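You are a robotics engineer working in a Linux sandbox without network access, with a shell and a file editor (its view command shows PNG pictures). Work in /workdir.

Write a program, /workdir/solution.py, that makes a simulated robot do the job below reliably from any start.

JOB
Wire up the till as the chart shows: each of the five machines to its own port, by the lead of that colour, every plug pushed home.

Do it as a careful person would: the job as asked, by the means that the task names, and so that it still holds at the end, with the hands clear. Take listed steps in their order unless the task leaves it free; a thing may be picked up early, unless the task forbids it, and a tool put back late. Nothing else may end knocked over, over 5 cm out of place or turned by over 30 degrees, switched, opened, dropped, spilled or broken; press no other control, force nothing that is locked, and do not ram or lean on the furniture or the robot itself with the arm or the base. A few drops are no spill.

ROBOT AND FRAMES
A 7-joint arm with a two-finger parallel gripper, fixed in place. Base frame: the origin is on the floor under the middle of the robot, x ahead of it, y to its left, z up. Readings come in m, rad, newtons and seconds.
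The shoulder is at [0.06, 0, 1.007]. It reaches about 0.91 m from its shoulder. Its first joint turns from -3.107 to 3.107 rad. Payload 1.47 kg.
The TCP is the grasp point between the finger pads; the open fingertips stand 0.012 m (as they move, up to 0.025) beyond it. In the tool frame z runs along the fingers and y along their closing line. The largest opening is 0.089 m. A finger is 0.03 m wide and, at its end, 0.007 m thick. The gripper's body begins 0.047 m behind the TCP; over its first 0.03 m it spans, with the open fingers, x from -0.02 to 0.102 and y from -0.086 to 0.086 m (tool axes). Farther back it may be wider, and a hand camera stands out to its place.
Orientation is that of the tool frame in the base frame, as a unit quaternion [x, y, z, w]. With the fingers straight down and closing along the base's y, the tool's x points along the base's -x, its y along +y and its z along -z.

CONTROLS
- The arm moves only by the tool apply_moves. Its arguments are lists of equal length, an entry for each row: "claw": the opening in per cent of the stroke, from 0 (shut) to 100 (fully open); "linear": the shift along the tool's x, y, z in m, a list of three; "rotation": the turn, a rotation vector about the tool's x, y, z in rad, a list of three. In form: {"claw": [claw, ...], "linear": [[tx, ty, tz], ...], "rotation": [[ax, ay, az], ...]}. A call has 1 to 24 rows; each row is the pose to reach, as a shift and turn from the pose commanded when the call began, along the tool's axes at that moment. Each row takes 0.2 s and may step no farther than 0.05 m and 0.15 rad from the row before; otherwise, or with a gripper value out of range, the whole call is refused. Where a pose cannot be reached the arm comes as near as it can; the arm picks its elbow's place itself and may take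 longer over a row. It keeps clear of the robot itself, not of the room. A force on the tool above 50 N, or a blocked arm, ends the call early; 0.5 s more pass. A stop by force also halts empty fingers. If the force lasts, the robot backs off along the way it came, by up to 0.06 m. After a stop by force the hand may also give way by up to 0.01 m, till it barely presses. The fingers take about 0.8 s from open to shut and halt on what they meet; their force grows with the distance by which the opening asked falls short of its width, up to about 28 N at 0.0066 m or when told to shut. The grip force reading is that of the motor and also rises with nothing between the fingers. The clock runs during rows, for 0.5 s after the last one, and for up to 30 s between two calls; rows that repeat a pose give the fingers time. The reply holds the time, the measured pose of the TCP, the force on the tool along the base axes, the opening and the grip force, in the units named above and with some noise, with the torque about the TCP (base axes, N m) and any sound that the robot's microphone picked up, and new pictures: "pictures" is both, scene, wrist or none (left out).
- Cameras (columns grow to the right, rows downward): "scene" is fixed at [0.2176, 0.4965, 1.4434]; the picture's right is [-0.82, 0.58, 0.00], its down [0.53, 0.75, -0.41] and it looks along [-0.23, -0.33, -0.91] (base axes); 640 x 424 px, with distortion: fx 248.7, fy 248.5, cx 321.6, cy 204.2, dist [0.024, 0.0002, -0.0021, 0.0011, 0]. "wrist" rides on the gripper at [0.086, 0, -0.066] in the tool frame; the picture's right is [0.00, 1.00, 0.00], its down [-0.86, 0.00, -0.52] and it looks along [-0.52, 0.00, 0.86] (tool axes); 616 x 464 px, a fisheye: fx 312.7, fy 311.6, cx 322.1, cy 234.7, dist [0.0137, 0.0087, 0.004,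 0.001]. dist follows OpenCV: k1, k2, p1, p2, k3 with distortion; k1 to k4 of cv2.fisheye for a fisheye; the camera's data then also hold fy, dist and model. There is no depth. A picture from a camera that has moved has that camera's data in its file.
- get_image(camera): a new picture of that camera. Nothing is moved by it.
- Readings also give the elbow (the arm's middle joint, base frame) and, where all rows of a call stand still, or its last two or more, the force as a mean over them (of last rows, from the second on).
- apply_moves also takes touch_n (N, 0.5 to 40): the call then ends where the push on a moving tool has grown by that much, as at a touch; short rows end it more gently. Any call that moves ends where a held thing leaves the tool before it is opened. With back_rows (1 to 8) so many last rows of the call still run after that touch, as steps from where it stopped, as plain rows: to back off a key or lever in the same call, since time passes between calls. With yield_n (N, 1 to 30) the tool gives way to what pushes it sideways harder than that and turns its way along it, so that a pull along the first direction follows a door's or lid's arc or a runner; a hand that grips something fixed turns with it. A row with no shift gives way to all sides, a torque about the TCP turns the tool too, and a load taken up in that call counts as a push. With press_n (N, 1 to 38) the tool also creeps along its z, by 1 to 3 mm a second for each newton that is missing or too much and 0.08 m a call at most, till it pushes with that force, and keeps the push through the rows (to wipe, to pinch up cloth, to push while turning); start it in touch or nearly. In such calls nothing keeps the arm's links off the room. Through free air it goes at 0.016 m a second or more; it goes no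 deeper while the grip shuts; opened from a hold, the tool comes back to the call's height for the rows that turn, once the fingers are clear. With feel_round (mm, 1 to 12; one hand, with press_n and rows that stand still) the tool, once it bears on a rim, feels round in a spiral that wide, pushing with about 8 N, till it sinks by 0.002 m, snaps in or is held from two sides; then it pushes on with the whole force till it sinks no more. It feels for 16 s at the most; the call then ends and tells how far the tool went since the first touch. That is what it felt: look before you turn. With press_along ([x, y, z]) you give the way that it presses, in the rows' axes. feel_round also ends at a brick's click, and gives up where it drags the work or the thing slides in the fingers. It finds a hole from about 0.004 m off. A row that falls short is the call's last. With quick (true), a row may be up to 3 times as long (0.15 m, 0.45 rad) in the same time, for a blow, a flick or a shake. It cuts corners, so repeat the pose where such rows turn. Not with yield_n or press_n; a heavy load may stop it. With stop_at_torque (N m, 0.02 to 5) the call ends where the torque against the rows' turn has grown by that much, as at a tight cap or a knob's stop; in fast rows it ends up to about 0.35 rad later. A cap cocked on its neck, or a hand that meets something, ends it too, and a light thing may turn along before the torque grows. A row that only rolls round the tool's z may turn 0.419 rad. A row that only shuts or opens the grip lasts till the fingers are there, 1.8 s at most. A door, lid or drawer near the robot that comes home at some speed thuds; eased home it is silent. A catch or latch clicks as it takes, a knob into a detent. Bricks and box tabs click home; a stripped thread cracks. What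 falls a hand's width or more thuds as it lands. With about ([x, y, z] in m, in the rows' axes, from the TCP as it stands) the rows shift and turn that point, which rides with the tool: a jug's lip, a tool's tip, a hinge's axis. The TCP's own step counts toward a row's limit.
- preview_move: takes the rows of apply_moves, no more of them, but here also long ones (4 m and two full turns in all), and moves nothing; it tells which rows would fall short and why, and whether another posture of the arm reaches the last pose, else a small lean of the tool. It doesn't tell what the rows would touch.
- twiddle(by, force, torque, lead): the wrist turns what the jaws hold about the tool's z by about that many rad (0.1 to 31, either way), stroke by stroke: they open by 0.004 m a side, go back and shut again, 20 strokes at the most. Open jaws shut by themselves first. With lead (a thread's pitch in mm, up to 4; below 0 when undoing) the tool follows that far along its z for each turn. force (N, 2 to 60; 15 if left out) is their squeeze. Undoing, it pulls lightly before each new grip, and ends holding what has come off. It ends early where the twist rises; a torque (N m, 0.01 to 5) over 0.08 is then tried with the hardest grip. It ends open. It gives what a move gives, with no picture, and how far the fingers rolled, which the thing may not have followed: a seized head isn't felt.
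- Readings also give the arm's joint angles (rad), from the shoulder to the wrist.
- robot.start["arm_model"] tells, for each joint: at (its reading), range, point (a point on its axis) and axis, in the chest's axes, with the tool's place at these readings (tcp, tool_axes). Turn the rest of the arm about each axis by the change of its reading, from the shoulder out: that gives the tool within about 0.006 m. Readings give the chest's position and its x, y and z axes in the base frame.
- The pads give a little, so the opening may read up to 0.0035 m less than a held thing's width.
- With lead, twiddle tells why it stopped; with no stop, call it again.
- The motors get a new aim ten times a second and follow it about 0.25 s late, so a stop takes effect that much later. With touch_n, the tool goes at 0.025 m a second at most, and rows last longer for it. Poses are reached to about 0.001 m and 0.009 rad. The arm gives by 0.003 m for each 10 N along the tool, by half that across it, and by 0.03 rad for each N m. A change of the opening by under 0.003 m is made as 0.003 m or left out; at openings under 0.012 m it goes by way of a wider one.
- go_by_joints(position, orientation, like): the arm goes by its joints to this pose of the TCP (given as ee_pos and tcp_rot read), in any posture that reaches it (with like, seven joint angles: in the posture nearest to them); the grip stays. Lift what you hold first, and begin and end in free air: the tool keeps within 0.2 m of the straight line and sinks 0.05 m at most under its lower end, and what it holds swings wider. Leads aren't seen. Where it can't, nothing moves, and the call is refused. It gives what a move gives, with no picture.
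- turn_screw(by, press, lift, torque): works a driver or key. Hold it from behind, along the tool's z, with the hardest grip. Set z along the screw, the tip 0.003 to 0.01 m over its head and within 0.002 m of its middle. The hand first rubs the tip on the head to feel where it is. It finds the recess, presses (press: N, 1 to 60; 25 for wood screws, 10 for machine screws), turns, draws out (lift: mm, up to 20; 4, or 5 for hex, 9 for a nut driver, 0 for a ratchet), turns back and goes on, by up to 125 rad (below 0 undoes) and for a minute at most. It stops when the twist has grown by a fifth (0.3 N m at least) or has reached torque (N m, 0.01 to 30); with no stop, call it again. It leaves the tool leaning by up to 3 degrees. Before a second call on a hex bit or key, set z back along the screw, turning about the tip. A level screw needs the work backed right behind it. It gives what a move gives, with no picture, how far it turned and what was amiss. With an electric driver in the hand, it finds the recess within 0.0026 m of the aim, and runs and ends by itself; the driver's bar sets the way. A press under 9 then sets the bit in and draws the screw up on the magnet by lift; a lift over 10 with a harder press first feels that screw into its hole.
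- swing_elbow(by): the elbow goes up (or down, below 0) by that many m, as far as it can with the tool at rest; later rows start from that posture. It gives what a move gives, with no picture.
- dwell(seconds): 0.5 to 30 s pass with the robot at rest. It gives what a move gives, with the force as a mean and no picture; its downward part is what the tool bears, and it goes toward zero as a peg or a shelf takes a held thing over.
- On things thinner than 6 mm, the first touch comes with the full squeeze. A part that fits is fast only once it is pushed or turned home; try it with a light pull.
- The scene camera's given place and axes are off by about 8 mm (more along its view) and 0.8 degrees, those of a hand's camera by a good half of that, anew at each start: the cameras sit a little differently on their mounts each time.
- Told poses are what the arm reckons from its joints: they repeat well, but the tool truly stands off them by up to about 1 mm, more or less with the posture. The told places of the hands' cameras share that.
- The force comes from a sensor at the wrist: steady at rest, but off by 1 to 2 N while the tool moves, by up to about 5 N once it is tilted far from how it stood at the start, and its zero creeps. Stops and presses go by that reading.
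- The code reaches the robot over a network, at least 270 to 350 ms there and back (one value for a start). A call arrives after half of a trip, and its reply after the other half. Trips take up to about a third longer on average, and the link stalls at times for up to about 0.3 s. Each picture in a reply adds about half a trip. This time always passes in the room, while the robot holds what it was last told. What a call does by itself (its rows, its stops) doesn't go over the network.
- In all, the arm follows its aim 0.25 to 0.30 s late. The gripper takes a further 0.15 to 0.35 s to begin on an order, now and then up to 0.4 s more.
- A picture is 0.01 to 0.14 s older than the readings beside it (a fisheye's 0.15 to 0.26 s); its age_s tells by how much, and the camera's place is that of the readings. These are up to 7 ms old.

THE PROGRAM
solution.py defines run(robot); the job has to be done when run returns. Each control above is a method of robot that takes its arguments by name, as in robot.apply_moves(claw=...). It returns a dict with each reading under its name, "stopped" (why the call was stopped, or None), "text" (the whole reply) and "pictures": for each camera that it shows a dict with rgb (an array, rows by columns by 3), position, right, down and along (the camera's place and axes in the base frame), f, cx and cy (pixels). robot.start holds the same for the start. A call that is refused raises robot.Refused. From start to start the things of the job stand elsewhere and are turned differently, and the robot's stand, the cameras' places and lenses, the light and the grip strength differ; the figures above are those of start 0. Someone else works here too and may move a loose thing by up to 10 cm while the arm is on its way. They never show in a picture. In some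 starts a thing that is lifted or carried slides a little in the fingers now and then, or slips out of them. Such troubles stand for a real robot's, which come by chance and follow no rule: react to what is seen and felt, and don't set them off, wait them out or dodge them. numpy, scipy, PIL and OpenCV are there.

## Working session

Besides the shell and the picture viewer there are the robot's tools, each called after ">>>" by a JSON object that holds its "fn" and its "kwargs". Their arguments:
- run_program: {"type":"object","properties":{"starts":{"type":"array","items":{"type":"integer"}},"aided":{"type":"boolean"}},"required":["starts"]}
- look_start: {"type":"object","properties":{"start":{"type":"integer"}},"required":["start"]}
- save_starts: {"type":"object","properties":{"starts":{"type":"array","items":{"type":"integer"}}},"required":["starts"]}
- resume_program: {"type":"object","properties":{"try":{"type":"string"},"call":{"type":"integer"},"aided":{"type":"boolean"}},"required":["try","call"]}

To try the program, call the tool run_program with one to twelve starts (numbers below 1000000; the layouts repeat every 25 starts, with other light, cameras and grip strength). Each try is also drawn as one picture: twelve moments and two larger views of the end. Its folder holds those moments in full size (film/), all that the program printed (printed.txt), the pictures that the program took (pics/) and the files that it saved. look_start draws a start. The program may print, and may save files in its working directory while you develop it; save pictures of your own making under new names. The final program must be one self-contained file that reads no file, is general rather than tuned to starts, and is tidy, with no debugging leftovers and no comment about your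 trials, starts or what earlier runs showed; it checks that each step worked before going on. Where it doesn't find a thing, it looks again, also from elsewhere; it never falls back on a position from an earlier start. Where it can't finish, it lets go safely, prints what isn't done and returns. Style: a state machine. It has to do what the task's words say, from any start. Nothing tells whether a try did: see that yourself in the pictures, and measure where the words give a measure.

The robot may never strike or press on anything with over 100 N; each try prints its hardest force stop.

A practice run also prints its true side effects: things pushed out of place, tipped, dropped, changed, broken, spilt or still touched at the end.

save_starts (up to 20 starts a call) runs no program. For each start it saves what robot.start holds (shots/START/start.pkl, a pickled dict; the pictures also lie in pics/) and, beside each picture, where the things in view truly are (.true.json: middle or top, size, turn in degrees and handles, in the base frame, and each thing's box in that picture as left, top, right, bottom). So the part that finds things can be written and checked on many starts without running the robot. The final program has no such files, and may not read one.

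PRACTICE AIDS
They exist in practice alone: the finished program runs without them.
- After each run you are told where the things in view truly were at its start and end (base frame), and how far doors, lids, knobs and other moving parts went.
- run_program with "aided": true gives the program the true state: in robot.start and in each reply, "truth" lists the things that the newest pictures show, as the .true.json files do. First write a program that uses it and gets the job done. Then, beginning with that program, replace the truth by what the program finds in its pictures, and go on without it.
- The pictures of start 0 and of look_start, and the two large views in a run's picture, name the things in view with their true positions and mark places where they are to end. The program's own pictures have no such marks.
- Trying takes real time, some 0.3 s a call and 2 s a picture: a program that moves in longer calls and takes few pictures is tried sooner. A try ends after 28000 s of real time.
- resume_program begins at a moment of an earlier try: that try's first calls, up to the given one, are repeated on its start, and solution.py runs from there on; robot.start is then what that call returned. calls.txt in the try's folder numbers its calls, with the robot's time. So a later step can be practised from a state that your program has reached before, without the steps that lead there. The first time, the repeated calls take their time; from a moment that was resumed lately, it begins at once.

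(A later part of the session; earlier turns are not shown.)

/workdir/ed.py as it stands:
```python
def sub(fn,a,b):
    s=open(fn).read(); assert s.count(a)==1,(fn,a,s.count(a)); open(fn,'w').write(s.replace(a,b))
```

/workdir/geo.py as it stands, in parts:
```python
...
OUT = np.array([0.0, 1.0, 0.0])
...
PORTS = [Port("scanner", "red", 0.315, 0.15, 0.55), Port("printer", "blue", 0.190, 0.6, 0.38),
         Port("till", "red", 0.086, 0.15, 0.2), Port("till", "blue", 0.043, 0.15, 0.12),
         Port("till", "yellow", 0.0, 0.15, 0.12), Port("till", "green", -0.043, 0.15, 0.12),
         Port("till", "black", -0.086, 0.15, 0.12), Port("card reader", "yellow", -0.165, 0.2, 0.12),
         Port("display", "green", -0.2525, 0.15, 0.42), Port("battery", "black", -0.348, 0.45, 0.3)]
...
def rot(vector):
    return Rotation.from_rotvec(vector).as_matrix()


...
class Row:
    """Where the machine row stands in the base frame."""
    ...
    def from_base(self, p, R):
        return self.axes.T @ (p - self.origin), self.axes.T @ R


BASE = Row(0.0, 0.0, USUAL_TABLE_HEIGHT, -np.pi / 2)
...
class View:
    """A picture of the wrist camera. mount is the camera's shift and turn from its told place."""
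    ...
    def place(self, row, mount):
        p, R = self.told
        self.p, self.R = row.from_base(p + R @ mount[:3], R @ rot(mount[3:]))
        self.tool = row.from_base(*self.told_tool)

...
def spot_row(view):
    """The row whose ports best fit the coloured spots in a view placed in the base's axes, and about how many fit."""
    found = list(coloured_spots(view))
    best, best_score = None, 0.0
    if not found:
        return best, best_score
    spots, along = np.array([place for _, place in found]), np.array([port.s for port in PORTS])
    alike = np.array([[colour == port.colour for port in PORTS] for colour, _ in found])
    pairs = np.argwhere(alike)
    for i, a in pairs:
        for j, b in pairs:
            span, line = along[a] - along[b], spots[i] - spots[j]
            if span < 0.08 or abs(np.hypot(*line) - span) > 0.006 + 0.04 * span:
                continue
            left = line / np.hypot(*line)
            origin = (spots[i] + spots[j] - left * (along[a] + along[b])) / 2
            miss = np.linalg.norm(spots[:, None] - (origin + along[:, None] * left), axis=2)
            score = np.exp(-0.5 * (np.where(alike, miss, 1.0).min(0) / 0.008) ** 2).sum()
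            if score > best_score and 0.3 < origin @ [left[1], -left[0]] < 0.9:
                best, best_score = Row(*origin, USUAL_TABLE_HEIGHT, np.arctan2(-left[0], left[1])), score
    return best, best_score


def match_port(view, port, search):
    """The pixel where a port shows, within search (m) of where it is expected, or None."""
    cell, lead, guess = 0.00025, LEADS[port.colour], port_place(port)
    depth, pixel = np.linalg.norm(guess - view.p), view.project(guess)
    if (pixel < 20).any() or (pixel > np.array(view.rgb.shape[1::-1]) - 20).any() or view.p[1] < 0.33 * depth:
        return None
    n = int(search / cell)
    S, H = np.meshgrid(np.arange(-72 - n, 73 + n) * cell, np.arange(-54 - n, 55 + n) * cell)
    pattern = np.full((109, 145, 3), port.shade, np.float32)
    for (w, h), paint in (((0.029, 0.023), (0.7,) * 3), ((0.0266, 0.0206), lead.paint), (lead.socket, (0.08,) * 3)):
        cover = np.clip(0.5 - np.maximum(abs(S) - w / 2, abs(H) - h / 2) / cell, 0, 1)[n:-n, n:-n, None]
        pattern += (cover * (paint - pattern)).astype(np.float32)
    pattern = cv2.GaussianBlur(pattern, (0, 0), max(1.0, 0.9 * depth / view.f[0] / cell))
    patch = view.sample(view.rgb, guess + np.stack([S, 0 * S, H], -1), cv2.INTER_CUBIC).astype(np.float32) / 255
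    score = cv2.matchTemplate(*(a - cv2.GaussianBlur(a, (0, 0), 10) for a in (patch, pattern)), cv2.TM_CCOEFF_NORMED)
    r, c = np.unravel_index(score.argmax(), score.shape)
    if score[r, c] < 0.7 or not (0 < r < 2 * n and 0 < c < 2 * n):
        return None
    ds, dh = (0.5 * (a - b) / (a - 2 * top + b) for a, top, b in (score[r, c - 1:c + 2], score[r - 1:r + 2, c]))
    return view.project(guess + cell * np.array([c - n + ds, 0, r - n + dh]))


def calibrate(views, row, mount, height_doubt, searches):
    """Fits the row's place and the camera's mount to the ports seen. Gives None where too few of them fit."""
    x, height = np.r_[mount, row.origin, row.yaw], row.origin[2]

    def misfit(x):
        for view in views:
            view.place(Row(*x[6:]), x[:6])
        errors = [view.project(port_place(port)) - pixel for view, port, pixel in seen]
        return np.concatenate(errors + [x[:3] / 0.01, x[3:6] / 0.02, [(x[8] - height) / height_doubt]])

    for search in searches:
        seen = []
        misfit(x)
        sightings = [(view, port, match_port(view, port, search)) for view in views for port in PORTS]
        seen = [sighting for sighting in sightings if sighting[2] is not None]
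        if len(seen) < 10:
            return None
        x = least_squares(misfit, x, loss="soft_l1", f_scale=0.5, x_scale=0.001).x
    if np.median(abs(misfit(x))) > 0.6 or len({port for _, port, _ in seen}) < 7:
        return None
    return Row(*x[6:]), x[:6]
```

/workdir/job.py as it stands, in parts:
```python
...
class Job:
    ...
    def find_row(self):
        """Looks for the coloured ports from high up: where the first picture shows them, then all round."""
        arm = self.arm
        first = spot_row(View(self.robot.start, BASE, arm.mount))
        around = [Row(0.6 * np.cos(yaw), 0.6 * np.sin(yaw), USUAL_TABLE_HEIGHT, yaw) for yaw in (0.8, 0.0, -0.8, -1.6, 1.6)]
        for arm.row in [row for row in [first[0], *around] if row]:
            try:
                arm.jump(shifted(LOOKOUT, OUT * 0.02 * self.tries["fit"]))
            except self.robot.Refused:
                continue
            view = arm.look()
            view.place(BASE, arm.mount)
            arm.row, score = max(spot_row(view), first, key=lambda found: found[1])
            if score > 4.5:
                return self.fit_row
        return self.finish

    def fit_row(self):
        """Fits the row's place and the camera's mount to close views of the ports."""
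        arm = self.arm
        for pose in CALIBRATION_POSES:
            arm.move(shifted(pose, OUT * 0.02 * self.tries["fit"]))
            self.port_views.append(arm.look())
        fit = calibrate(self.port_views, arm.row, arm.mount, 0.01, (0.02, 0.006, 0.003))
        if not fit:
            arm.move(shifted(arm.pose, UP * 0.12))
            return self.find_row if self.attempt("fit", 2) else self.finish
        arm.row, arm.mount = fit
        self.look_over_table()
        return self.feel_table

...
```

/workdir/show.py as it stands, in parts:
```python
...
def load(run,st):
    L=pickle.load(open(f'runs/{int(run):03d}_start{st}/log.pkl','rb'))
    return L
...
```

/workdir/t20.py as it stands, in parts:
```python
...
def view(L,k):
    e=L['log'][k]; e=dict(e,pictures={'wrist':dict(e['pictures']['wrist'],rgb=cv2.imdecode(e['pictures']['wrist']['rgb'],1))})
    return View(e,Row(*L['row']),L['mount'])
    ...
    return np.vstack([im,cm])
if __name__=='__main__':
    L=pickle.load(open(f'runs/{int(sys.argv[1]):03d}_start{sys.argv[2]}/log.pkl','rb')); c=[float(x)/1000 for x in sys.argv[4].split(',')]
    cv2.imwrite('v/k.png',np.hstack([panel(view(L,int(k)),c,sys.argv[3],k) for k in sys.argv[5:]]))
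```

```bash
cd /workdir && cat > t27.py <<'EOF'
import sys
exec(open('t20.py').read().split("if __name__")[0])
src=open('geo.py').read(); i=src.index('def match_port'); j=src.index('def calibrate')
exec(src[i:j].replace('def match_port','def mp').replace("    if score[r, c] < 0.7 or","    return score[r,c],(c-n)*cell,(r-n)*cell,patch\n    if score[r, c] < 0.7 or"))
L=pickle.load(open(f'runs/{int(sys.argv[1]):03d}_start{sys.argv[2]}/log.pkl','rb'))
ks=[k for k,e in enumerate(L['log']) if 'fit_row' in e['tag']][:5]
views=[view(L,k) for k in ks]; ims=[]
for name,row in (('rough',Row(*L['log'][ks[-1]]['row'])),('true',Row(0.4353,0.5269,0.7393,0.7852))):
    for n,v in enumerate(views):
        v.place(row,np.zeros(6)); out=[]
        for p in PORTS:
            m=mp(v,p,0.02)
            if m:
                out.append('%s %.2f(%d,%d)'%(p.machine[:2]+p.colour[:3],m[0],m[1]*1000,m[2]*1000))
                if name=='true': ims.append(cv2.resize((m[3][::-1,::-1,::-1]*255).clip(0,255).astype(np.uint8),(200,176)))
        print(name,n,' '.join(out))
ims+=[0*ims[0]]*(-len(ims)%8)
cv2.imwrite('v/k.png',np.vstack([np.hstack(ims[i:i+8]) for i in range(0,len(ims),8)]))
EOF
python t27.py 26 207
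```

```text
rough 0 scred 0.53(3,2) prblu 0.58(-3,2) tired 0.56(-9,2) tiblu 0.45(-11,2) tiyel 0.73(-15,2) tigre 0.52(-17,2) tibla 0.43(-20,2) cayel 0.18(10,-12)
rough 1 tibla 0.33(5,-4) cayel 0.35(-3,-4) digre 0.30(14,-5) babla 0.38(-13,19)
rough 2 scred 0.31(-3,17) prblu 0.18(-7,0) tired 0.31(-2,10) tiblu 0.31(19,10) tiyel 0.36(20,11) tigre 0.28(3,10)
rough 3 scred 0.47(20,3) prblu 0.64(16,2) tired 0.56(10,1) tiblu 0.44(8,1) tiyel 0.62(6,0) tigre 0.35(3,0) tibla 0.29(18,0)
rough 4 tired 0.24(-20,-6) tiblu 0.30(20,-6) tiyel 0.67(19,-7) tigre 0.41(16,-7) tibla 0.36(13,-8) cayel 0.61(7,-9) digre 0.36(1,-10) babla 0.61(-6,-11)
true 0 scred 0.81(-1,8) prblu 0.78(-2,9) tired 0.80(-2,10) tiblu 0.77(-1,11) tiyel 0.88(-1,11) tigre 0.77(0,11) tibla 0.68(0,12) cayel 0.23(20,-1)
true 1 tibla 0.77(-1,7) cayel 0.89(-2,7) digre 0.84(-3,9) babla 0.89(-3,10)
true 2 scred 0.32(10,-10) prblu 0.44(1,-9) tired 0.39(-5,-7) tiblu 0.37(-7,-6) tiyel 0.63(-10,-7)
true 3 scred 0.54(0,10) prblu 0.75(0,11) tired 0.86(-1,11) tiblu 0.87(0,11) tiyel 0.92(0,11) tigre 0.86(0,11) tibla 0.86(1,11)
true 4 tired 0.74(6,8) tiblu 0.72(5,8) tiyel 0.88(5,8) tigre 0.80(5,9) tibla 0.79(5,9) cayel 0.90(5,9) digre 0.85(6,10) babla 0.92(9,10)
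```

View /workdir/v/k.png

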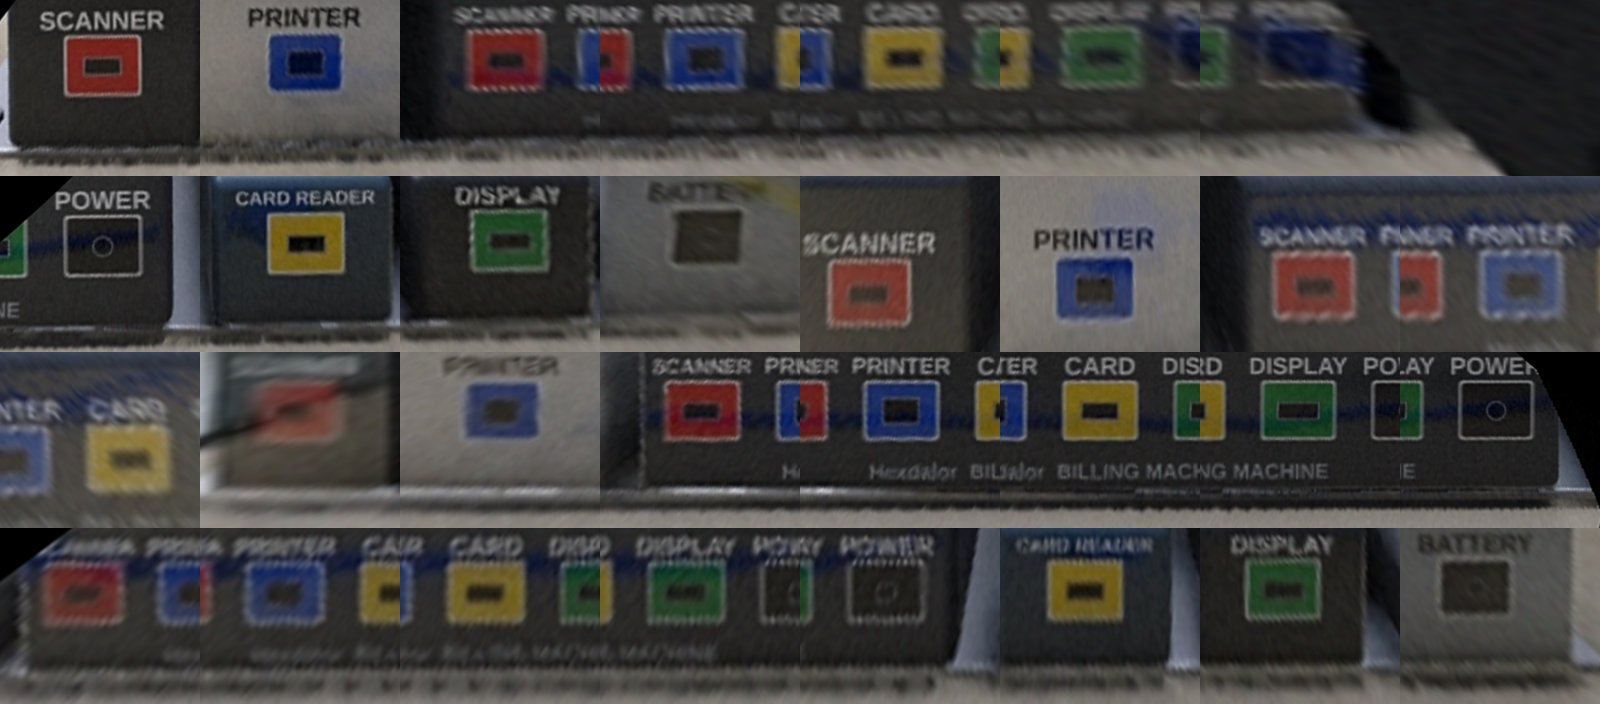

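```bash
cd /workdir && cat > t28.py <<'EOF'
import sys,glob,time
exec(open('t20.py').read().split("if __name__")[0])
done=set()
for d in sorted(glob.glob('runs/0*_start*/log.pkl'),reverse=True):
    r=int(d[5:8]); s=int(d.split('start')[1].split('/')[0])
    if r<18 or r in(20,22,23) or s in done: continue
    done.add(s)
    L=pickle.load(open(d,'rb')); ks=[k for k,e in enumerate(L['log']) if 'fit_row' in e['tag']][:5]
    views=[view(L,k) for k in ks]; rough=Row(*L['log'][ks[-1]]['row']); true=Row(*L['row'])
    t=time.time(); ns=[]
    for off in (-0.012,0,0.012):
        row=Row(*(rough.origin+rough.axes@OUT*off),rough.yaw)
        for v in views: v.place(row,np.zeros(6))
        ns.append(sum(match_port(v,p,0.02) is not None for v in views for p in PORTS))
    print(s,'mount',(L['mount'][:3]*1000).round(1),np.degrees(L['mount'][3:]).round(1),'rough err',(true.from_base(rough.origin,np.eye(3))[0]*1000).round(0),'%.3f'%(rough.yaw-true.yaw),ns,'%.1fs'%(time.time()-t),flush=True)
EOF
python t28.py
```

```text
219 mount [0.2 0.8 3.8] [-0.  -0.   0.3] rough err [1. 1. 0.] 0.008 [0, 30, 11] 1.9s
215 mount [-1.5 -2.8  2. ] [-0.3  0.1  0. ] rough err [1. 0. 1.] -0.003 [2, 30, 13] 1.6s
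214 mount [-0.1  0.7 -5.5] [ 0.1  0.  -0.3] rough err [-3.  1.  0.] -0.006 [5, 30, 0] 1.6s
213 mount [ 2.1 -1.1  0.9] [-0.3 -0.1  0.4] rough err [-1.  4.  0.] 0.008 [8, 30, 3] 1.6s
210 mount [4.1 2.9 3.5] [-0.4 -0.1  0.1] rough err [1. 9. 0.] 0.001 [21, 20, 0] 1.6s
209 mount [-0.3  4.7 -8.4] [ 0.2 -0.   0.2] rough err [-1.  6.  0.] 0.007 [22, 19, 0] 1.7s
208 mount [1.3 3.4 1.4] [-0.2 -0.2  0. ] rough err [5. 5. 1.] -0.000 [11, 25, 1] 1.6s
207 mount [0. 0. 0.] [0. 0. 0.] rough err [-0.  2.  0.] 0.003 [0, 1, 25] 1.6s
206 mount [  3.6   4.3 -12.7] [-0.2 -0.1 -0.3] rough err [-4. 11.  0.] -0.007 [28, 7, 0] 1.6s
203 mount [ -0.3   3.3 -10. ] [-0.  -0.6 -0.3] rough err [ 4.  2. -0.] -0.006 [10, 26, 2] 1.7s
202 mount [2.6 2.3 5.4] [-0.4  0.  -0. ] rough err [ 1.  8. -0.] -0.006 [16, 23, 5] 1.6s
200 mount [ 0.8  0.6 -1.5] [-0.1  0.3 -0.1] rough err [-1.  5.  0.] -0.003 [13, 29, 0] 1.6s
424 mount [  2.   -4.2 -11.5] [ 0.3  0.5 -0.1] rough err [-13.  -2.   0.] -0.001 [6, 16, 6] 1.7s
324 mount [0.9 0.9 4. ] [-0.2  0.1 -0.3] rough err [ 1.  1. -1.] -0.010 [3, 28, 6] 1.6s
224 mount [-3.9  1.1 -2. ] [-0.  -0.3 -0.2] rough err [ 6. -1.  0.] -0.005 [4, 20, 16] 1.6s
223 mount [ 0.2  2.7 -6.2] [-0.1 -0.  -0.1] rough err [0. 5. 0.] -0.003 [17, 24, 0] 1.6s
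222 mount [-1.6  0.4 11.3] [ 0.   0.  -0.4] rough err [ 5. -4.  1.] -0.004 [0, 7, 25] 1.6s
221 mount [-1.4 -1.4  4.5] [-0.1 -0.1  0.6] rough err [ 2. -0.  0.] 0.012 [0, 29, 16] 1.7s
218 mount [1.2 0.1 6.6] [-0.   0.3  0. ] rough err [-2.  1.  0.] 0.002 [2, 27, 9] 1.6s
217 mount [-1.1  1.3  0.8] [-0.2  0.1  0.1] rough err [1. 3. 0.] 0.001 [7, 29, 5] 1.6s
212 mount [-0.1 -2.   3.4] [-0.1  0.1  0.3] rough err [1. 1. 0.] 0.007 [2, 29, 10] 1.6s
205 mount [ 1.9 -2.5 -9.1] [-0.4  0.1 -0.6] rough err [-4.  4.  0.] -0.019 [14, 21, 0] 1.6s
204 mount [ 0.7 -1.2 -1.5] [-0.1  0.1 -0.5] rough err [-3.  1.  0.] -0.010 [5, 28, 5] 1.6s
201 mount [-1.7  0.   2. ] [-0.4 -0.1  0.3] rough err [5. 0. 0.] 0.010 [0, 29, 14] 1.5s
5019 mount [ -4.9   0.1 -16.6] [-0.3 -0.1 -0. ] rough err [ 1.  4. -0.] -0.003 [11, 20, 0] 1.5s
5015 mount [2.6 0.8 1.1] [-0.2  0.2 -0.4] rough err [-3.  3. -0.] -0.007 [4, 26, 4] 1.5s
5007 mount [ 0.7 -1.4  4.6] [-0.1 -0.   0. ] rough err [ 0. -0.  1.] -0.001 [2, 27, 11] 1.5s
124 mount [-4.5 -5.6 -2.3] [-0.1 -0.1  0.3] rough err [ 2. -8.  1.] 0.006 [0, 12, 26] 1.6s
5018 mount [-1.5  0.3  2.3] [-0.1 -0.1  0.2] rough err [ 4. -1.  0.] 0.004 [1, 28, 15] 1.6s
5014 mount [-1.2  0.9  0.4] [0.1 0.2 0. ] rough err [-1.  0. -0.] 0.003 [2, 31, 11] 1.6s
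5011 mount [0.2 0.3 2.1] [ 0.  -0.  -0.2] rough err [ 1. -0.  0.] -0.003 [3, 29, 14] 1.5s
5003 mount [-0.7 -2.1 -5.7] [0.  0.1 0.1] rough err [-4. -1.  0.] 0.003 [4, 28, 8] 1.5s
123 mount [ 1.9  0.4 10.1] [ 0.4 -0.4  0.1] rough err [ 2. -8.  0.] 0.021 [0, 2, 27] 1.5s
122 mount [-1.6  0.6 -6.1] [-0.1  0.1 -0.2] rough err [0. 2. 0.] -0.004 [7, 29, 0] 1.5s
121 mount [ 1.   0.4 -7.4] [-0.2  0.5 -0.6] rough err [-5.  5. -0.] -0.013 [20, 23, 0] 1.5s
120 mount [ 1.6  0.3 -1.8] [-0.3 -0.2 -0.5] rough err [ 1.  2. -0.] -0.012 [7, 29, 6] 1.5s
119 mount [ 2.3 -1.7 -3.5] [ 0.2 -0.2  0. ] rough err [-2. -2.  0.] 0.001 [2, 25, 12] 1.6s
118 mount [ 1.4 -2.6  0.7] [-0.4 -0.1  0.1] rough err [-0.  1.  0.] 0.001 [1, 31, 8] 1.6s
117 mount [ 0.4 -3.5 -2.1] [-0.6 -0.3  0. ] rough err [2. 1. 0.] -0.003 [5, 29, 6] 1.6s
116 mount [-2.5  3.4 -3. ] [-0.3  0.2  0.3] rough err [2. 8. 0.] 0.005 [21, 22, 0] 1.5s
115 mount [-3.8 -0.7 -9.3] [-0.3 -0.   0.1] rough err [2. 3. 0.] -0.003 [9, 26, 3] 1.5s
114 mount [-0.5 -1.  -0.9] [-0.4  0.5 -0.9] rough err [-4.  4.  0.] -0.025 [12, 26, 5] 1.5s
113 mount [-1.6 -6.7 -7.5] [-0.2 -0.1  0.1] rough err [-2. -6.  0.] 0.001 [2, 19, 17] 1.5s
112 mount [-0.  -1.2  2.3] [ 0.   0.4 -0.5] rough err [-3. -2.  0.] -0.010 [1, 23, 17] 1.5s
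110 mount [ -3.5   0.4 -15.2] [-0.5  0.5 -0.1] rough err [-4.  9. -0.] -0.006 [27, 9, 0] 1.5s
106 mount [3.2 1.1 6. ] [-0.6 -0.  -0.1] rough err [ 1.  5. -1.] -0.008 [10, 25, 6] 1.6s
102 mount [-1.3  4.3  1.3] [ 0.4  0.4 -0. ] rough err [-2.  2.  0.] 0.002 [3, 30, 6] 1.6s
100 mount [3.3 2.2 4.5] [-0.1 -0.3 -0. ] rough err [1. 3. 0.] 0.001 [7, 28, 6] 1.5s
111 mount [-1.3  0.   3.9] [-0.5 -0.2  0.5] rough err [5. 4. 0.] 0.009 [3, 25, 4] 1.5s
109 mount [1.6 2.4 2.3] [ 0.7 -0.2 -0.3] rough err [-1. -6. -1.] -0.001 [0, 11, 28] 1.5s
108 mount [ 0.6 -0.3  1.3] [-0.1 -0.6  0.4] rough err [ 5. -1.  0.] 0.006 [1, 25, 15] 1.5s
107 mount [ 2.1  0.5 -0.7] [-0.1  0.2  0. ] rough err [-4.  4.  0.] 0.001 [8, 29, 1] 1.4s
105 mount [-0.1 -2.1  1.6] [ 0.3  0.  -0.1] rough err [-3. -4.  1.] -0.000 [0, 22, 23] 1.5s
104 mount [ 3.7  4.  -7.7] [-0.3 -0.  -0.5] rough err [-3. 11.  0.] -0.014 [29, 8, 0] 1.5s
103 mount [-1.5  1.4 -1.2] [0.2 0.1 0.2] rough err [-1.  0.  0.] 0.008 [1, 29, 5] 1.6s
101 mount [ 1.7  0.6 -2.7] [ 0.3 -0.1  0.2] rough err [-2.  0.  0.] 0.007 [4, 29, 7] 1.6s
```

```bash
cd /workdir && python - <<'EOF'
from ed import sub
sub('geo.py','''def calibrate(views, row, mount, height_doubt, searches):
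''','''def sight_ports(views, row, mount, search):
    """The view, the port and the pixel for each port that shows."""
    for view in views:
        view.place(row, mount)
    sightings = [(view, port, match_port(view, port, search)) for view in views for port in PORTS]
    return [sighting for sighting in sightings if sighting[2] is not None]


def focused(views, row, mount, search):
    """The row, shifted in or out to where most ports show at their true size."""
    rows = [Row(*(row.origin + row.axes @ OUT * shift), row.yaw) for shift in np.linspace(-0.028, 0.028, 9)]
    return max(rows, key=lambda row: len(sight_ports(views, row, mount, search)))


def calibrate(views, row, mount, height_doubt, searches):
''')
sub('geo.py','''        seen = []
        misfit(x)
        sightings = [(view, port, match_port(view, port, search)) for view in views for port in PORTS]
        seen = [sighting for sighting in sightings if sighting[2] is not None]
''','''        seen = sight_ports(views, Row(*x[6:]), x[:6], search)
''')
sub('job.py','''        fit = calibrate(self.port_views, arm.row, arm.mount, 0.01, (0.02, 0.006, 0.003))
''','''        row = focused(self.port_views, arm.row, arm.mount, 0.028)
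        fit = calibrate(self.port_views, row, arm.mount, 0.01, (0.028, 0.008, 0.003))
''')
EOF
cat > t29.py <<'EOF'
"""calibration under exaggerated mounting errors"""
import sys,glob,time
exec(open('t20.py').read().split("if __name__")[0])
cv2.setNumThreads(1)
part=int(sys.argv[1]); rng=np.random.default_rng(part); done=set(); n=0
for d in sorted(glob.glob('runs/0*_start*/log.pkl'),reverse=True):
    r=int(d[5:8]); s=int(d.split('start')[1].split('/')[0])
    if r<18 or r in(20,22,23) or s in done: continue
    done.add(s); n+=1
    if n%2!=part: continue
    L=pickle.load(open(d,'rb')); ks=[k for k,e in enumerate(L['log']) if 'fit_row' in e['tag']][:5]
    views=[view(L,k) for k in [ks[0]-1]+ks]; true=Row(*L['row']); m=L['mount']
    want=rng.normal(0,1,6)*[.005,.005,.013,.013,.013,.013]
    if s==207: want=m; true=Row(0.4353,0.5269,0.7393,0.7852)
    for v in views:
        p,R=v.told; p,R=p+R@m[:3],R@rot(m[3:]); R2=R@rot(-want[3:]); v.told=(p-R2@want[:3],R2)
    views[0].place(BASE,np.zeros(6)); rough,sc=spot_row(views[0]); t=time.time()
    row=focused(views[1:],rough,np.zeros(6),0.028); k=len(sight_ports(views[1:],row,np.zeros(6),0.028))
    fit=calibrate(views[1:],row,np.zeros(6),0.01,(0.028,0.008,0.003))
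    print(s,'mount',(want[:3]*1000).round(),'spot %.1f'%sc,'rough',(true.from_base(rough.origin,np.eye(3))[0]*1000).round(),'n',k,
          'FAIL' if not fit else ('err',(true.from_base(fit[0].origin,np.eye(3))[0]*1000).round(1).tolist(),(fit[1][:3]*1000).round().tolist()),'%.0fs'%(time.time()-t),flush=True)
EOF
(python t29.py 0 > v/a.txt 2>&1 & python t29.py 1 > v/b.txt 2>&1; wait); cat v/a.txt v/b.txt
```

```text
215 mount [ 1. -1.  8.] spot 7.1 rough [ 4. -3.  1.] n 29 ('err', [0.1, 0.4, 1.1], [1.0, 0.0, 8.0]) 10s
213 mount [ 7.  5. -9.] spot 5.6 rough [-0. 19.  0.] n 25 ('err', [0.2, 0.4, 1.3], [7.0, 6.0, -10.0]) 8s
209 mount [-12.  -1. -16.] spot 5.9 rough [ 9. -0.  0.] n 15 ('err', [-0.0, -0.1, -0.3], [-12.0, -1.0, -16.0]) 9s
207 mount [0. 0. 0.] spot 6.4 rough [ -3. -11.   1.] n 26 ('err', [-0.4, 0.5, 1.7], [3.0, -6.0, 5.0]) 8s
203 mount [  5.   0. -10.] spot 6.6 rough [-1. 10. -0.] n 27 ('err', [0.1, 0.2, 0.7], [5.0, 1.0, -10.0]) 8s
200 mount [-5. -1. -2.] spot 7.9 rough [ 1. -6.  0.] n 29 ('err', [0.0, 0.0, 0.1], [-5.0, -1.0, -2.0]) 8s
324 mount [-3. -1. 10.] spot 5.4 rough [ 11. -18.  -1.] n 22 ('err', [-0.0, -0.2, -0.5], [-3.0, -1.0, 10.0]) 8s
223 mount [7. 4. 3.] spot 7.5 rough [-10.  16.   0.] n 14 ('err', [0.1, 0.3, 1.0], [7.0, 5.0, 3.0]) 8s
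221 mount [9. 7. 5.] spot 7.5 rough [-1. 22.  0.] n 18 ('err', [0.1, 0.3, 0.9], [9.0, 7.0, 4.0]) 8s
217 mount [-6.  2.  6.] spot 6.9 rough [ 11. -12.   0.] n 21 ('err', [0.1, 0.2, 0.6], [-6.0, 2.0, 5.0]) 10s
205 mount [-2. -6. 23.] spot 4.7 rough [  4. -10.   0.] n 23 ('err', [0.1, 0.1, 0.5], [-2.0, -6.0, 22.0]) 10s
201 mount [8. 7. 8.] spot 7.6 rough [ 4. 26.  0.] n 14 ('err', [0.2, 0.3, 1.1], [8.0, 7.0, 7.0]) 8s
5015 mount [ 5. -3. 24.] spot 5.2 rough [ 6.  0. -0.] n 17 ('err', [0.1, 0.2, 0.6], [5.0, -3.0, 23.0]) 9s
124 mount [ 0. 10.  2.] spot 7.6 rough [ 8. 13.  1.] n 20 ('err', [0.2, 0.4, 1.2], [1.0, 11.0, 2.0]) 8s
5014 mount [-6.  3.  8.] spot 6.7 rough [ 11. -10.  -0.] n 21 ('err', [0.1, 0.3, 0.8], [-6.0, 4.0, 7.0]) 9s
5003 mount [-1.  8. -6.] spot 6.1 rough [ 5. 18.  0.] n 23 ('err', [0.1, 0.3, 0.9], [-1.0, 8.0, -6.0]) 8s
122 mount [  1.  -3. -17.] spot 5.0 rough [-4. 13.  0.] n 27 ('err', [0.1, 0.1, 0.3], [1.0, -3.0, -18.0]) 9s
120 mount [-1. -5. 11.] spot 6.8 rough [ 8. -3. -0.] n 26 ('err', [-0.0, -0.1, -0.4], [-1.0, -6.0, 12.0]) 9s
118 mount [-11.   2.  -8.] spot 7.3 rough [ 9. -3.  0.] n 17 ('err', [0.2, 0.3, 1.0], [-11.0, 3.0, -8.0]) 9s
116 mount [ 3. -4. 18.] spot 5.3 rough [-3. -8.  0.] n 19 ('err', [0.2, 0.4, 1.2], [4.0, -3.0, 18.0]) 9s
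114 mount [4. 4. 1.] spot 7.3 rough [ 2. 16.  0.] n 20 ('err', [0.1, 0.2, 0.5], [4.0, 4.0, 1.0]) 8s
112 mount [-7.  1. -7.] spot 6.8 rough [13.  3.  0.] n 16 ('err', [0.0, 0.1, 0.2], [-7.0, 1.0, -7.0]) 8s
106 mount [ 2.  7. -0.] spot 7.5 rough [-10.   7.  -1.] n 18 ('err', [0.0, 0.0, 0.1], [2.0, 7.0, -0.0]) 8s
100 mount [-12.   6.   4.] spot 7.9 rough [10. -1.  0.] n 16 ('err', [0.2, 0.4, 1.2], [-11.0, 7.0, 4.0]) 8s
109 mount [  2.  -2. -25.] spot 4.9 rough [-3.  4. -1.] n 18 ('err', [0.0, 0.1, 0.2], [2.0, -2.0, -25.0]) 7s
107 mount [ -1.   0. -11.] spot 6.7 rough [-2.  5.  0.] n 22 ('err', [0.4, 0.7, 2.1], [-1.0, 2.0, -13.0]) 8s
104 mount [  2.  -1. -15.] spot 4.7 rough [-4. 22.  0.] n 23 ('err', [0.2, 0.3, 0.9], [2.0, 0.0, -16.0]) 9s
101 mount [-3. -1. 24.] spot 4.6 rough [  4. -10.   0.] n 20 ('err', [0.1, 0.3, 1.0], [-2.0, -0.0, 23.0]) 9s
219 mount [2. 4. 4.] spot 7.6 rough [ 0. 17.  0.] n 17 ('err', [0.1, 0.3, 0.9], [2.0, 5.0, 4.0]) 9s
214 mount [-3.  3.  5.] spot 7.7 rough [3. 0. 0.] n 25 ('err', [0.2, 0.3, 1.1], [-2.0, 4.0, 4.0]) 8s
210 mount [-4. -1. -6.] spot 7.9 rough [-1. -5.  0.] n 26 ('err', [0.0, 0.1, 0.3], [-4.0, -1.0, -6.0]) 9s
208 mount [-4. -1.  0.] spot 7.7 rough [-4.  4.  1.] n 25 ('err', [0.1, 0.2, 0.6], [-4.0, -1.0, -0.0]) 8s
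206 mount [-14.  -9.  -2.] spot 7.9 rough [  6. -13.   0.] n 19 ('err', [0.2, 0.4, 1.0], [-13.0, -9.0, -3.0]) 9s
202 mount [11. -6. -5.] spot 7.1 rough [-22. -11.  -0.] n 10 ('err', [0.0, 0.1, 0.2], [11.0, -5.0, -5.0]) 8s
424 mount [-3. -8.  2.] spot 6.7 rough [  4. -18.   0.] n 16 ('err', [0.0, 0.2, 0.5], [-3.0, -8.0, 2.0]) 9s
224 mount [-0. -5. -1.] spot 7.9 rough [-3. -7.  0.] n 25 ('err', [0.1, 0.2, 0.5], [-0.0, -4.0, -2.0]) 9s
222 mount [3. 4. 4.] spot 7.9 rough [-1. 13.  1.] n 21 ('err', [0.3, 0.3, 1.4], [3.0, 5.0, 3.0]) 9s
218 mount [ 4. -5. 12.] spot 5.6 rough [  1. -12.   0.] n 24 ('err', [0.1, 0.2, 0.6], [4.0, -5.0, 11.0]) 10s
212 mount [  0.   1. -13.] spot 5.6 rough [-2. 13.  0.] n 27 ('err', [0.1, 0.3, 1.1], [1.0, 2.0, -13.0]) 9s
204 mount [  1.   4. -21.] spot 4.8 rough [-10.  13.   0.] n 20 ('err', [0.1, 0.3, 0.8], [1.0, 4.0, -22.0]) 9s
5019 mount [-4.  4.  3.] spot 7.4 rough [ 3. -8. -0.] n 24 ('err', [0.1, 0.2, 0.6], [-4.0, 4.0, 3.0]) 10s
5007 mount [-1. -2. 10.] spot 6.1 rough [  7. -13.   1.] n 23 ('err', [0.1, 0.2, 0.6], [-1.0, -2.0, 10.0]) 10s
5018 mount [ 4.  3. -8.] spot 6.7 rough [-6. 10.  0.] n 23 ('err', [0.1, 0.3, 0.8], [5.0, 4.0, -9.0]) 9s
5011 mount [ 4.  1. -1.] spot 7.9 rough [-9.  6.  0.] n 20 ('err', [0.0, 0.1, 0.5], [5.0, 2.0, -2.0]) 9s
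123 mount [ -1.   0. -19.] spot 5.9 rough [-1.  1.  0.] n 22 ('err', [0.3, 0.5, 1.4], [-0.0, 1.0, -20.0]) 8s
121 mount [-1.  3. 16.] spot 5.6 rough [ 7. -9. -0.] n 21 ('err', [0.0, 0.0, 0.0], [-1.0, 3.0, 16.0]) 10s
119 mount [ 9. -1. -9.] spot 7.3 rough [-8.  6.  0.] n 19 ('err', [0.0, 0.0, 0.1], [9.0, -1.0, -9.0]) 9s
117 mount [ 0.  0. -9.] spot 7.6 rough [ 1. -3.  0.] n 25 ('err', [0.1, 0.2, 0.7], [0.0, 1.0, -10.0]) 9s
115 mount [  8.  -8. -32.] spot 5.0 rough [-33.   4.   0.] n 10 ('err', [-33.1, 0.2, -8.6], [-5.0, 2.0, -7.0]) 8s
113 mount [ -6.   3. -11.] spot 6.1 rough [8. 6. 0.] n 21 ('err', [0.1, 0.4, 1.1], [-6.0, 4.0, -12.0]) 8s
110 mount [-2.  1. -2.] spot 7.7 rough [ 4.  5. -0.] n 24 ('err', [0.2, 0.2, 0.7], [-2.0, 2.0, -3.0]) 9s
102 mount [  0.  -6. -14.] spot 7.9 rough [-10. -15.   0.] n 23 ('err', [0.1, 0.2, 0.5], [0.0, -5.0, -15.0]) 8s
111 mount [ 3. -2. -3.] spot 7.9 rough [-8. -4.  0.] n 25 ('err', [0.1, 0.2, 0.6], [3.0, -2.0, -3.0]) 8s
108 mount [  4.  -3. -14.] spot 6.0 rough [-2.  9.  0.] n 24 ('err', [0.2, 0.4, 1.2], [5.0, -2.0, -15.0]) 8s
105 mount [ -6.   1. -28.] spot 4.2 rough [-6.  7.  1.] n 19 ('err', [0.1, 0.2, 0.5], [-6.0, 1.0, -28.0]) 8s
103 mount [-3.  1.  9.] spot 6.9 rough [-8. -0.  0.] n 21 ('err', [0.1, 0.3, 0.8], [-3.0, 2.0, 9.0]) 8s
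```

```bash
cd /workdir && python - <<'EOF'
from ed import sub
sub('geo.py','''> 0.006 + 0.04 * span:
                continue
            left = line / np.hypot(*line)
''','''> 0.006 + 0.07 * span:
                continue
            left = line / span
''')
sub('geo.py','''    if np.median(abs(misfit(x))) > 0.6 or len({port for _, port, _ in seen}) < 7:
''','''    if np.median(abs(misfit(x))) > 0.6 or len({port for _, port, _ in seen}) < 7 or len({view for view, _, _ in seen}) < 4:
''')
sub('job.py','if score > 4.5:','if score > 5:')
EOF
sed -i "s/'n',k,/'n',k,'views',len({v for v,_,_ in sight_ports(views[1:],*fit,0.003)}) if fit else 0,/" t29.py
(python t29.py 0 > v/a.txt 2>&1 & python t29.py 1 > v/b.txt 2>&1; wait); cat v/a.txt v/b.txt | cut -c1-120 | awk '{print}' | sed -E 's/ +/ /g' | cut -d'(' -f1,2 | cut -c1-100
```

```text
215 mount [ 1. -1. 8.] spot 8.0 rough [ 3. -3. 1.] n 29 views 5 ('err', [0.1, 0.4, 1.1], [1.0, 0.0, 
213 mount [ 7. 5. -9.] spot 7.9 rough [ 2. 19. 0.] n 25 views 5 ('err', [0.2, 0.4, 1.3], [7.0, 6.0, 
209 mount [-12. -1. -16.] spot 8.0 rough [11. -0. 0.] n 13 views 0 FAIL 8s
207 mount [0. 0. 0.] spot 8.0 rough [ -4. -11. 1.] n 26 views 5 ('err', [-0.4, 0.5, 1.7], [3.0, -6.0
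203 mount [ 5. 0. -10.] spot 8.0 rough [-0. 9. -0.] n 27 views 5 ('err', [0.1, 0.2, 0.7], [5.0, 1.0,
200 mount [-5. -1. -2.] spot 7.9 rough [ 1. -6. 0.] n 30 views 5 ('err', [0.0, 0.0, 0.1], [-5.0, -1.
324 mount [-3. -1. 10.] spot 7.9 rough [ 8. -18. -1.] n 22 views 5 ('err', [-0.0, -0.2, -0.5], [-3.0
223 mount [7. 4. 3.] spot 7.5 rough [-10. 16. 0.] n 14 views 5 ('err', [0.1, 0.3, 1.0], [7.0, 5.0, 3
221 mount [9. 7. 5.] spot 8.0 rough [-0. 22. 0.] n 18 views 5 ('err', [0.1, 0.3, 0.9], [9.0, 7.0, 4.
217 mount [-6. 2. 6.] spot 7.9 rough [ 11. -12. 0.] n 21 views 5 ('err', [0.1, 0.2, 0.6], [-6.0, 2.0
205 mount [-2. -6. 23.] spot 8.0 rough [ 2. -10. 0.] n 23 views 5 ('err', [0.1, 0.1, 0.5], [-2.0, -6
201 mount [8. 7. 8.] spot 7.9 rough [ 4. 26. 0.] n 13 views 5 ('err', [0.2, 0.3, 1.0], [8.0, 7.0, 8.
5015 mount [ 5. -3. 24.] spot 7.9 rough [ 7. 1. -0.] n 17 views 5 ('err', [0.1, 0.2, 0.6], [5.0, -3.
124 mount [ 0. 10. 2.] spot 7.9 rough [ 9. 13. 1.] n 20 views 5 ('err', [0.2, 0.4, 1.2], [1.0, 11.0,
5014 mount [-6. 3. 8.] spot 7.7 rough [ 9. -10. -0.] n 21 views 5 ('err', [0.1, 0.3, 0.8], [-6.0, 4.
5003 mount [-1. 8. -6.] spot 8.0 rough [ 5. 18. 0.] n 23 views 5 ('err', [0.1, 0.3, 0.9], [-1.0, 8.0
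122 mount [ 1. -3. -17.] spot 8.0 rough [-3. 13. 0.] n 27 views 5 ('err', [0.1, 0.1, 0.3], [1.0, -3.
120 mount [-1. -5. 11.] spot 7.9 rough [ 9. -3. -0.] n 26 views 5 ('err', [-0.0, -0.1, -0.4], [-1.0,
118 mount [-11. 2. -8.] spot 8.0 rough [ 9. -3. 0.] n 17 views 5 ('err', [0.2, 0.3, 1.0], [-11.0, 3.
116 mount [ 3. -4. 18.] spot 7.6 rough [-9. -8. 0.] n 19 views 5 ('err', [0.2, 0.4, 1.2], [4.0, -3.0
114 mount [4. 4. 1.] spot 7.9 rough [ 4. 16. 0.] n 20 views 5 ('err', [0.1, 0.2, 0.5], [4.0, 4.0, 1.
112 mount [-7. 1. -7.] spot 7.8 rough [15. 3. 0.] n 15 views 5 ('err', [0.0, 0.1, 0.2], [-7.0, 1.0, 
106 mount [ 2. 7. -0.] spot 7.5 rough [-10. 7. -1.] n 18 views 5 ('err', [0.0, 0.0, 0.1], [2.0, 7.0,
100 mount [-12. 6. 4.] spot 7.9 rough [ 9. -1. 0.] n 15 views 5 ('err', [0.2, 0.4, 1.2], [-11.0, 7.0
109 mount [ 2. -2. -25.] spot 8.0 rough [-2. 4. -1.] n 17 views 5 ('err', [0.0, 0.1, 0.2], [2.0, -2.
107 mount [ -1. 0. -11.] spot 7.9 rough [-1. 4. 0.] n 23 views 5 ('err', [0.4, 0.7, 2.1], [-1.0, 2.0
104 mount [ 2. -1. -15.] spot 7.9 rough [-0. 22. 0.] n 23 views 5 ('err', [0.2, 0.3, 0.9], [2.0, 0.0
101 mount [-3. -1. 24.] spot 7.9 rough [ 5. -10. 0.] n 20 views 5 ('err', [0.1, 0.3, 1.0], [-2.0, -0
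219 mount [2. 4. 4.] spot 8.0 rough [ 0. 17. 0.] n 17 views 5 ('err', [0.1, 0.3, 0.9], [2.0, 5.0, 4.
214 mount [-3. 3. 5.] spot 7.9 rough [3. 0. 0.] n 25 views 5 ('err', [0.2, 0.3, 1.1], [-2.0, 4.0, 4.
210 mount [-4. -1. -6.] spot 7.9 rough [-1. -5. 0.] n 26 views 5 ('err', [0.0, 0.1, 0.3], [-4.0, -1.
208 mount [-4. -1. 0.] spot 7.7 rough [-5. 4. 1.] n 27 views 5 ('err', [0.1, 0.2, 0.6], [-4.0, -1.0,
206 mount [-14. -9. -2.] spot 8.0 rough [ 6. -13. 0.] n 19 views 5 ('err', [0.2, 0.4, 1.0], [-13.0, 
202 mount [11. -6. -5.] spot 7.5 rough [-24. -11. -0.] n 9 views 0 FAIL 7s
424 mount [-3. -8. 2.] spot 7.9 rough [ 4. -18. 0.] n 16 views 5 ('err', [0.0, 0.2, 0.5], [-3.0, -8.
224 mount [-0. -5. -1.] spot 8.0 rough [-3. -7. 0.] n 25 views 5 ('err', [0.1, 0.2, 0.5], [-0.0, -4.
222 mount [3. 4. 4.] spot 8.0 rough [-1. 13. 1.] n 21 views 5 ('err', [0.3, 0.3, 1.4], [3.0, 5.0, 3.
218 mount [ 4. -5. 12.] spot 7.9 rough [ 2. -11. 0.] n 25 views 5 ('err', [0.1, 0.2, 0.6], [4.0, -5.
212 mount [ 0. 1. -13.] spot 8.0 rough [-0. 13. 0.] n 27 views 5 ('err', [0.1, 0.3, 1.1], [1.0, 2.0,
204 mount [ 1. 4. -21.] spot 7.9 rough [-11. 13. 0.] n 20 views 5 ('err', [0.1, 0.3, 0.8], [1.0, 4.0
5019 mount [-4. 4. 3.] spot 8.0 rough [ 3. -8. -0.] n 24 views 5 ('err', [0.1, 0.2, 0.6], [-4.0, 4.0
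5007 mount [-1. -2. 10.] spot 7.7 rough [ 10. -13. 1.] n 23 views 5 ('err', [0.1, 0.2, 0.6], [-1.0, 
5018 mount [ 4. 3. -8.] spot 7.9 rough [-6. 10. 0.] n 23 views 5 ('err', [0.1, 0.3, 0.8], [5.0, 4.0,
5011 mount [ 4. 1. -1.] spot 8.0 rough [-9. 6. 0.] n 20 views 5 ('err', [0.0, 0.1, 0.5], [5.0, 2.0, 
123 mount [ -1. 0. -19.] spot 8.0 rough [-0. 0. 0.] n 22 views 5 ('err', [0.3, 0.5, 1.4], [-0.0, 1.0
121 mount [-1. 3. 16.] spot 7.9 rough [ 8. -9. -0.] n 21 views 5 ('err', [0.0, 0.0, 0.0], [-1.0, 3.0
119 mount [ 9. -1. -9.] spot 8.0 rough [-8. 6. 0.] n 19 views 5 ('err', [0.0, 0.0, 0.1], [9.0, -1.0,
117 mount [ 0. 0. -9.] spot 8.0 rough [ 2. -3. 0.] n 25 views 5 ('err', [0.1, 0.2, 0.7], [0.0, 1.0, 
115 mount [ 8. -8. -32.] spot 7.7 rough [-34. 5. 0.] n 10 views 0 FAIL 7s
113 mount [ -6. 3. -11.] spot 8.0 rough [9. 6. 0.] n 21 views 5 ('err', [0.1, 0.4, 1.1], [-6.0, 4.0,
110 mount [-2. 1. -2.] spot 7.9 rough [ 4. 5. -0.] n 24 views 5 ('err', [0.2, 0.2, 0.7], [-2.0, 2.0,
102 mount [ 0. -6. -14.] spot 7.9 rough [-10. -15. 0.] n 23 views 5 ('err', [0.1, 0.2, 0.5], [0.0, -
111 mount [ 3. -2. -3.] spot 8.0 rough [-8. -4. 0.] n 24 views 5 ('err', [0.1, 0.2, 0.6], [3.0, -2.0
108 mount [ 4. -3. -14.] spot 7.9 rough [-2. 9. 0.] n 25 views 5 ('err', [0.2, 0.4, 1.2], [5.0, -2.0
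105 mount [ -6. 1. -28.] spot 8.0 rough [-5. 7. 1.] n 20 views 5 ('err', [0.1, 0.2, 0.5], [-6.0, 1.0
103 mount [-3. 1. 9.] spot 7.4 rough [-10. -0. 0.] n 22 views 5 ('err', [0.1, 0.3, 0.8], [-3.0, 2.0,
```

```bash
cd /workdir && cat > t30.py <<'EOF'
"""first guess from the start picture, and spot scores of real lookouts"""
import sys,glob
exec(open('t20.py').read().split("if __name__")[0])
out=[]
for f in sorted(glob.glob('shots/*/start.pkl'),key=lambda f:int(f.split('/')[1])):
    st=pickle.load(open(f,'rb')); row,sc=spot_row(View(st,BASE,np.zeros(6)))
    out.append('%s:%.1f%s'%(f.split('/')[1],sc,'' if row is None else '(%.2f,%.2f,%.2f)'%(*row.origin[:2],row.yaw)))
print(' '.join(out))
out=[];done=set()
for d in sorted(glob.glob('runs/0*_start*/log.pkl'),reverse=True):
    r=int(d[5:8]); s=int(d.split('start')[1].split('/')[0])
    if r<18 or r in(20,22,23) or s in done: continue
    done.add(s); L=pickle.load(open(d,'rb')); sc=[]
    for k,e in enumerate(L['log']):
        if 'find_row' not in e['tag']: break
        v=view(L,k); v.place(BASE,np.zeros(6)); sc.append('%.1f'%spot_row(v)[1])
    out.append('%d:%s'%(s,'/'.join(sc)))
print(' '.join(out))
EOF
python t30.py
```

```text
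0:8.0(0.30,0.53,0.78) 1:7.9(0.40,0.49,0.78) 2:8.0(0.40,0.56,0.79) 3:4.7(0.47,0.42,0.79) 4:8.0(0.39,0.49,0.78) 5:6.0(0.37,0.53,0.78) 6:5.4(0.43,0.46,0.79) 7:7.9(0.43,0.53,0.78) 8:6.0(0.41,0.48,0.79) 9:7.0(0.41,0.56,0.77) 10:7.6(0.32,0.49,0.79) 11:6.6(0.63,0.17,0.01) 12:6.0(0.43,0.53,0.77) 13:5.0(0.33,0.49,0.79) 14:7.9(0.50,0.45,0.78) 15:7.8(0.43,0.46,0.78) 16:6.5(0.40,0.56,0.80) 17:7.9(0.44,0.53,0.79) 18:6.0(0.47,0.48,0.78) 19:5.7(0.37,0.45,0.77) 20:7.9(0.63,0.17,-0.01) 21:8.0(0.47,0.42,0.79) 22:7.9(0.43,0.52,0.79) 23:7.9(0.37,0.53,0.78) 24:7.9(0.44,0.45,0.78) 25:4.6(0.28,0.53,0.78) 26:8.0(0.39,0.50,0.78) 27:7.0(0.40,0.56,0.78) 28:5.9(0.47,0.40,0.78) 29:7.9(0.40,0.49,0.78) 30:3.9(0.37,0.53,0.78) 31:7.0(0.44,0.45,0.79) 32:3.0(0.43,0.52,0.80) 33:6.0(0.40,0.49,0.79) 34:3.8(0.40,0.56,0.79) 35:8.0(0.34,0.50,0.78) 36:8.0(0.63,0.17,-0.00) 37:8.0(0.43,0.53,0.78) 38:4.6(0.33,0.49,0.80) 39:6.7(0.51,0.46,0.77)
219:8.0 215:8.0 214:8.0 213:8.0 210:8.0 209:8.0 208:8.0 207:8.0 206:8.0 203:7.9 202:8.0 200:8.0 424:7.9 324:8.0 224:8.0 223:8.0 222:8.0 221:8.0 218:8.0 217:8.0 212:8.0 205:7.9 204:8.0 201:7.9 5019:8.0 5015:8.0 5007:8.0 124:8.0 5018:8.0 5014:7.9 5011:8.0 5003:8.0 123:8.0 122:8.0 121:8.0 120:7.9 119:8.0 118:8.0 117:8.0 116:8.0 115:8.0 114:8.0 113:8.0 112:8.0 110:8.0 106:8.0 102:7.9 100:8.0 111:8.0 109:8.0 108:8.0 107:8.0 105:8.0 104:8.0 103:7.9 101:7.9
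```

```bash
cd /workdir && ls && cat mk.sh && wc -l geo.py see.py arm.py job.py dev.py && ./mk.sh && wc -l solution.py
```

```text
__pycache__
arm.py
cl.sh
cols.pkl
core.py
dev.py
ed.py
exp3.py
exp4.py
exp5.py
geo.py
ins.py
job.py
lay.py
mk.sh
mont.py
old
pics
pr.sh
rows.pkl
runs
see.py
shots
show.py
solution.py
start0
t1.py
t10.py
t11.py
t12.py
t13.py
t14.py
t15.py
t16.py
t17.py
t18.py
t19.py
t2.py
t20.py
t21.py
t22.py
t23.py
t24.py
t25.py
t26.py
t27.py
t28.py
t29.py
t3.py
t30.py
t4.py
t5.py
t6.py
t7.py
t8.py
t9.py
v
verdict.py
#!/bin/bash
cd /workdir; if [ "$1" = final ]; then cat geo.py see.py arm.py job.py > solution.py; else cat geo.py see.py arm.py job.py dev.py > solution.py; fi
python -m py_compile solution.py && wc -l solution.py
  296 geo.py
  212 see.py
   88 arm.py
  524 job.py
   73 dev.py
 1193 total
1193 solution.py
1193 solution.py
```

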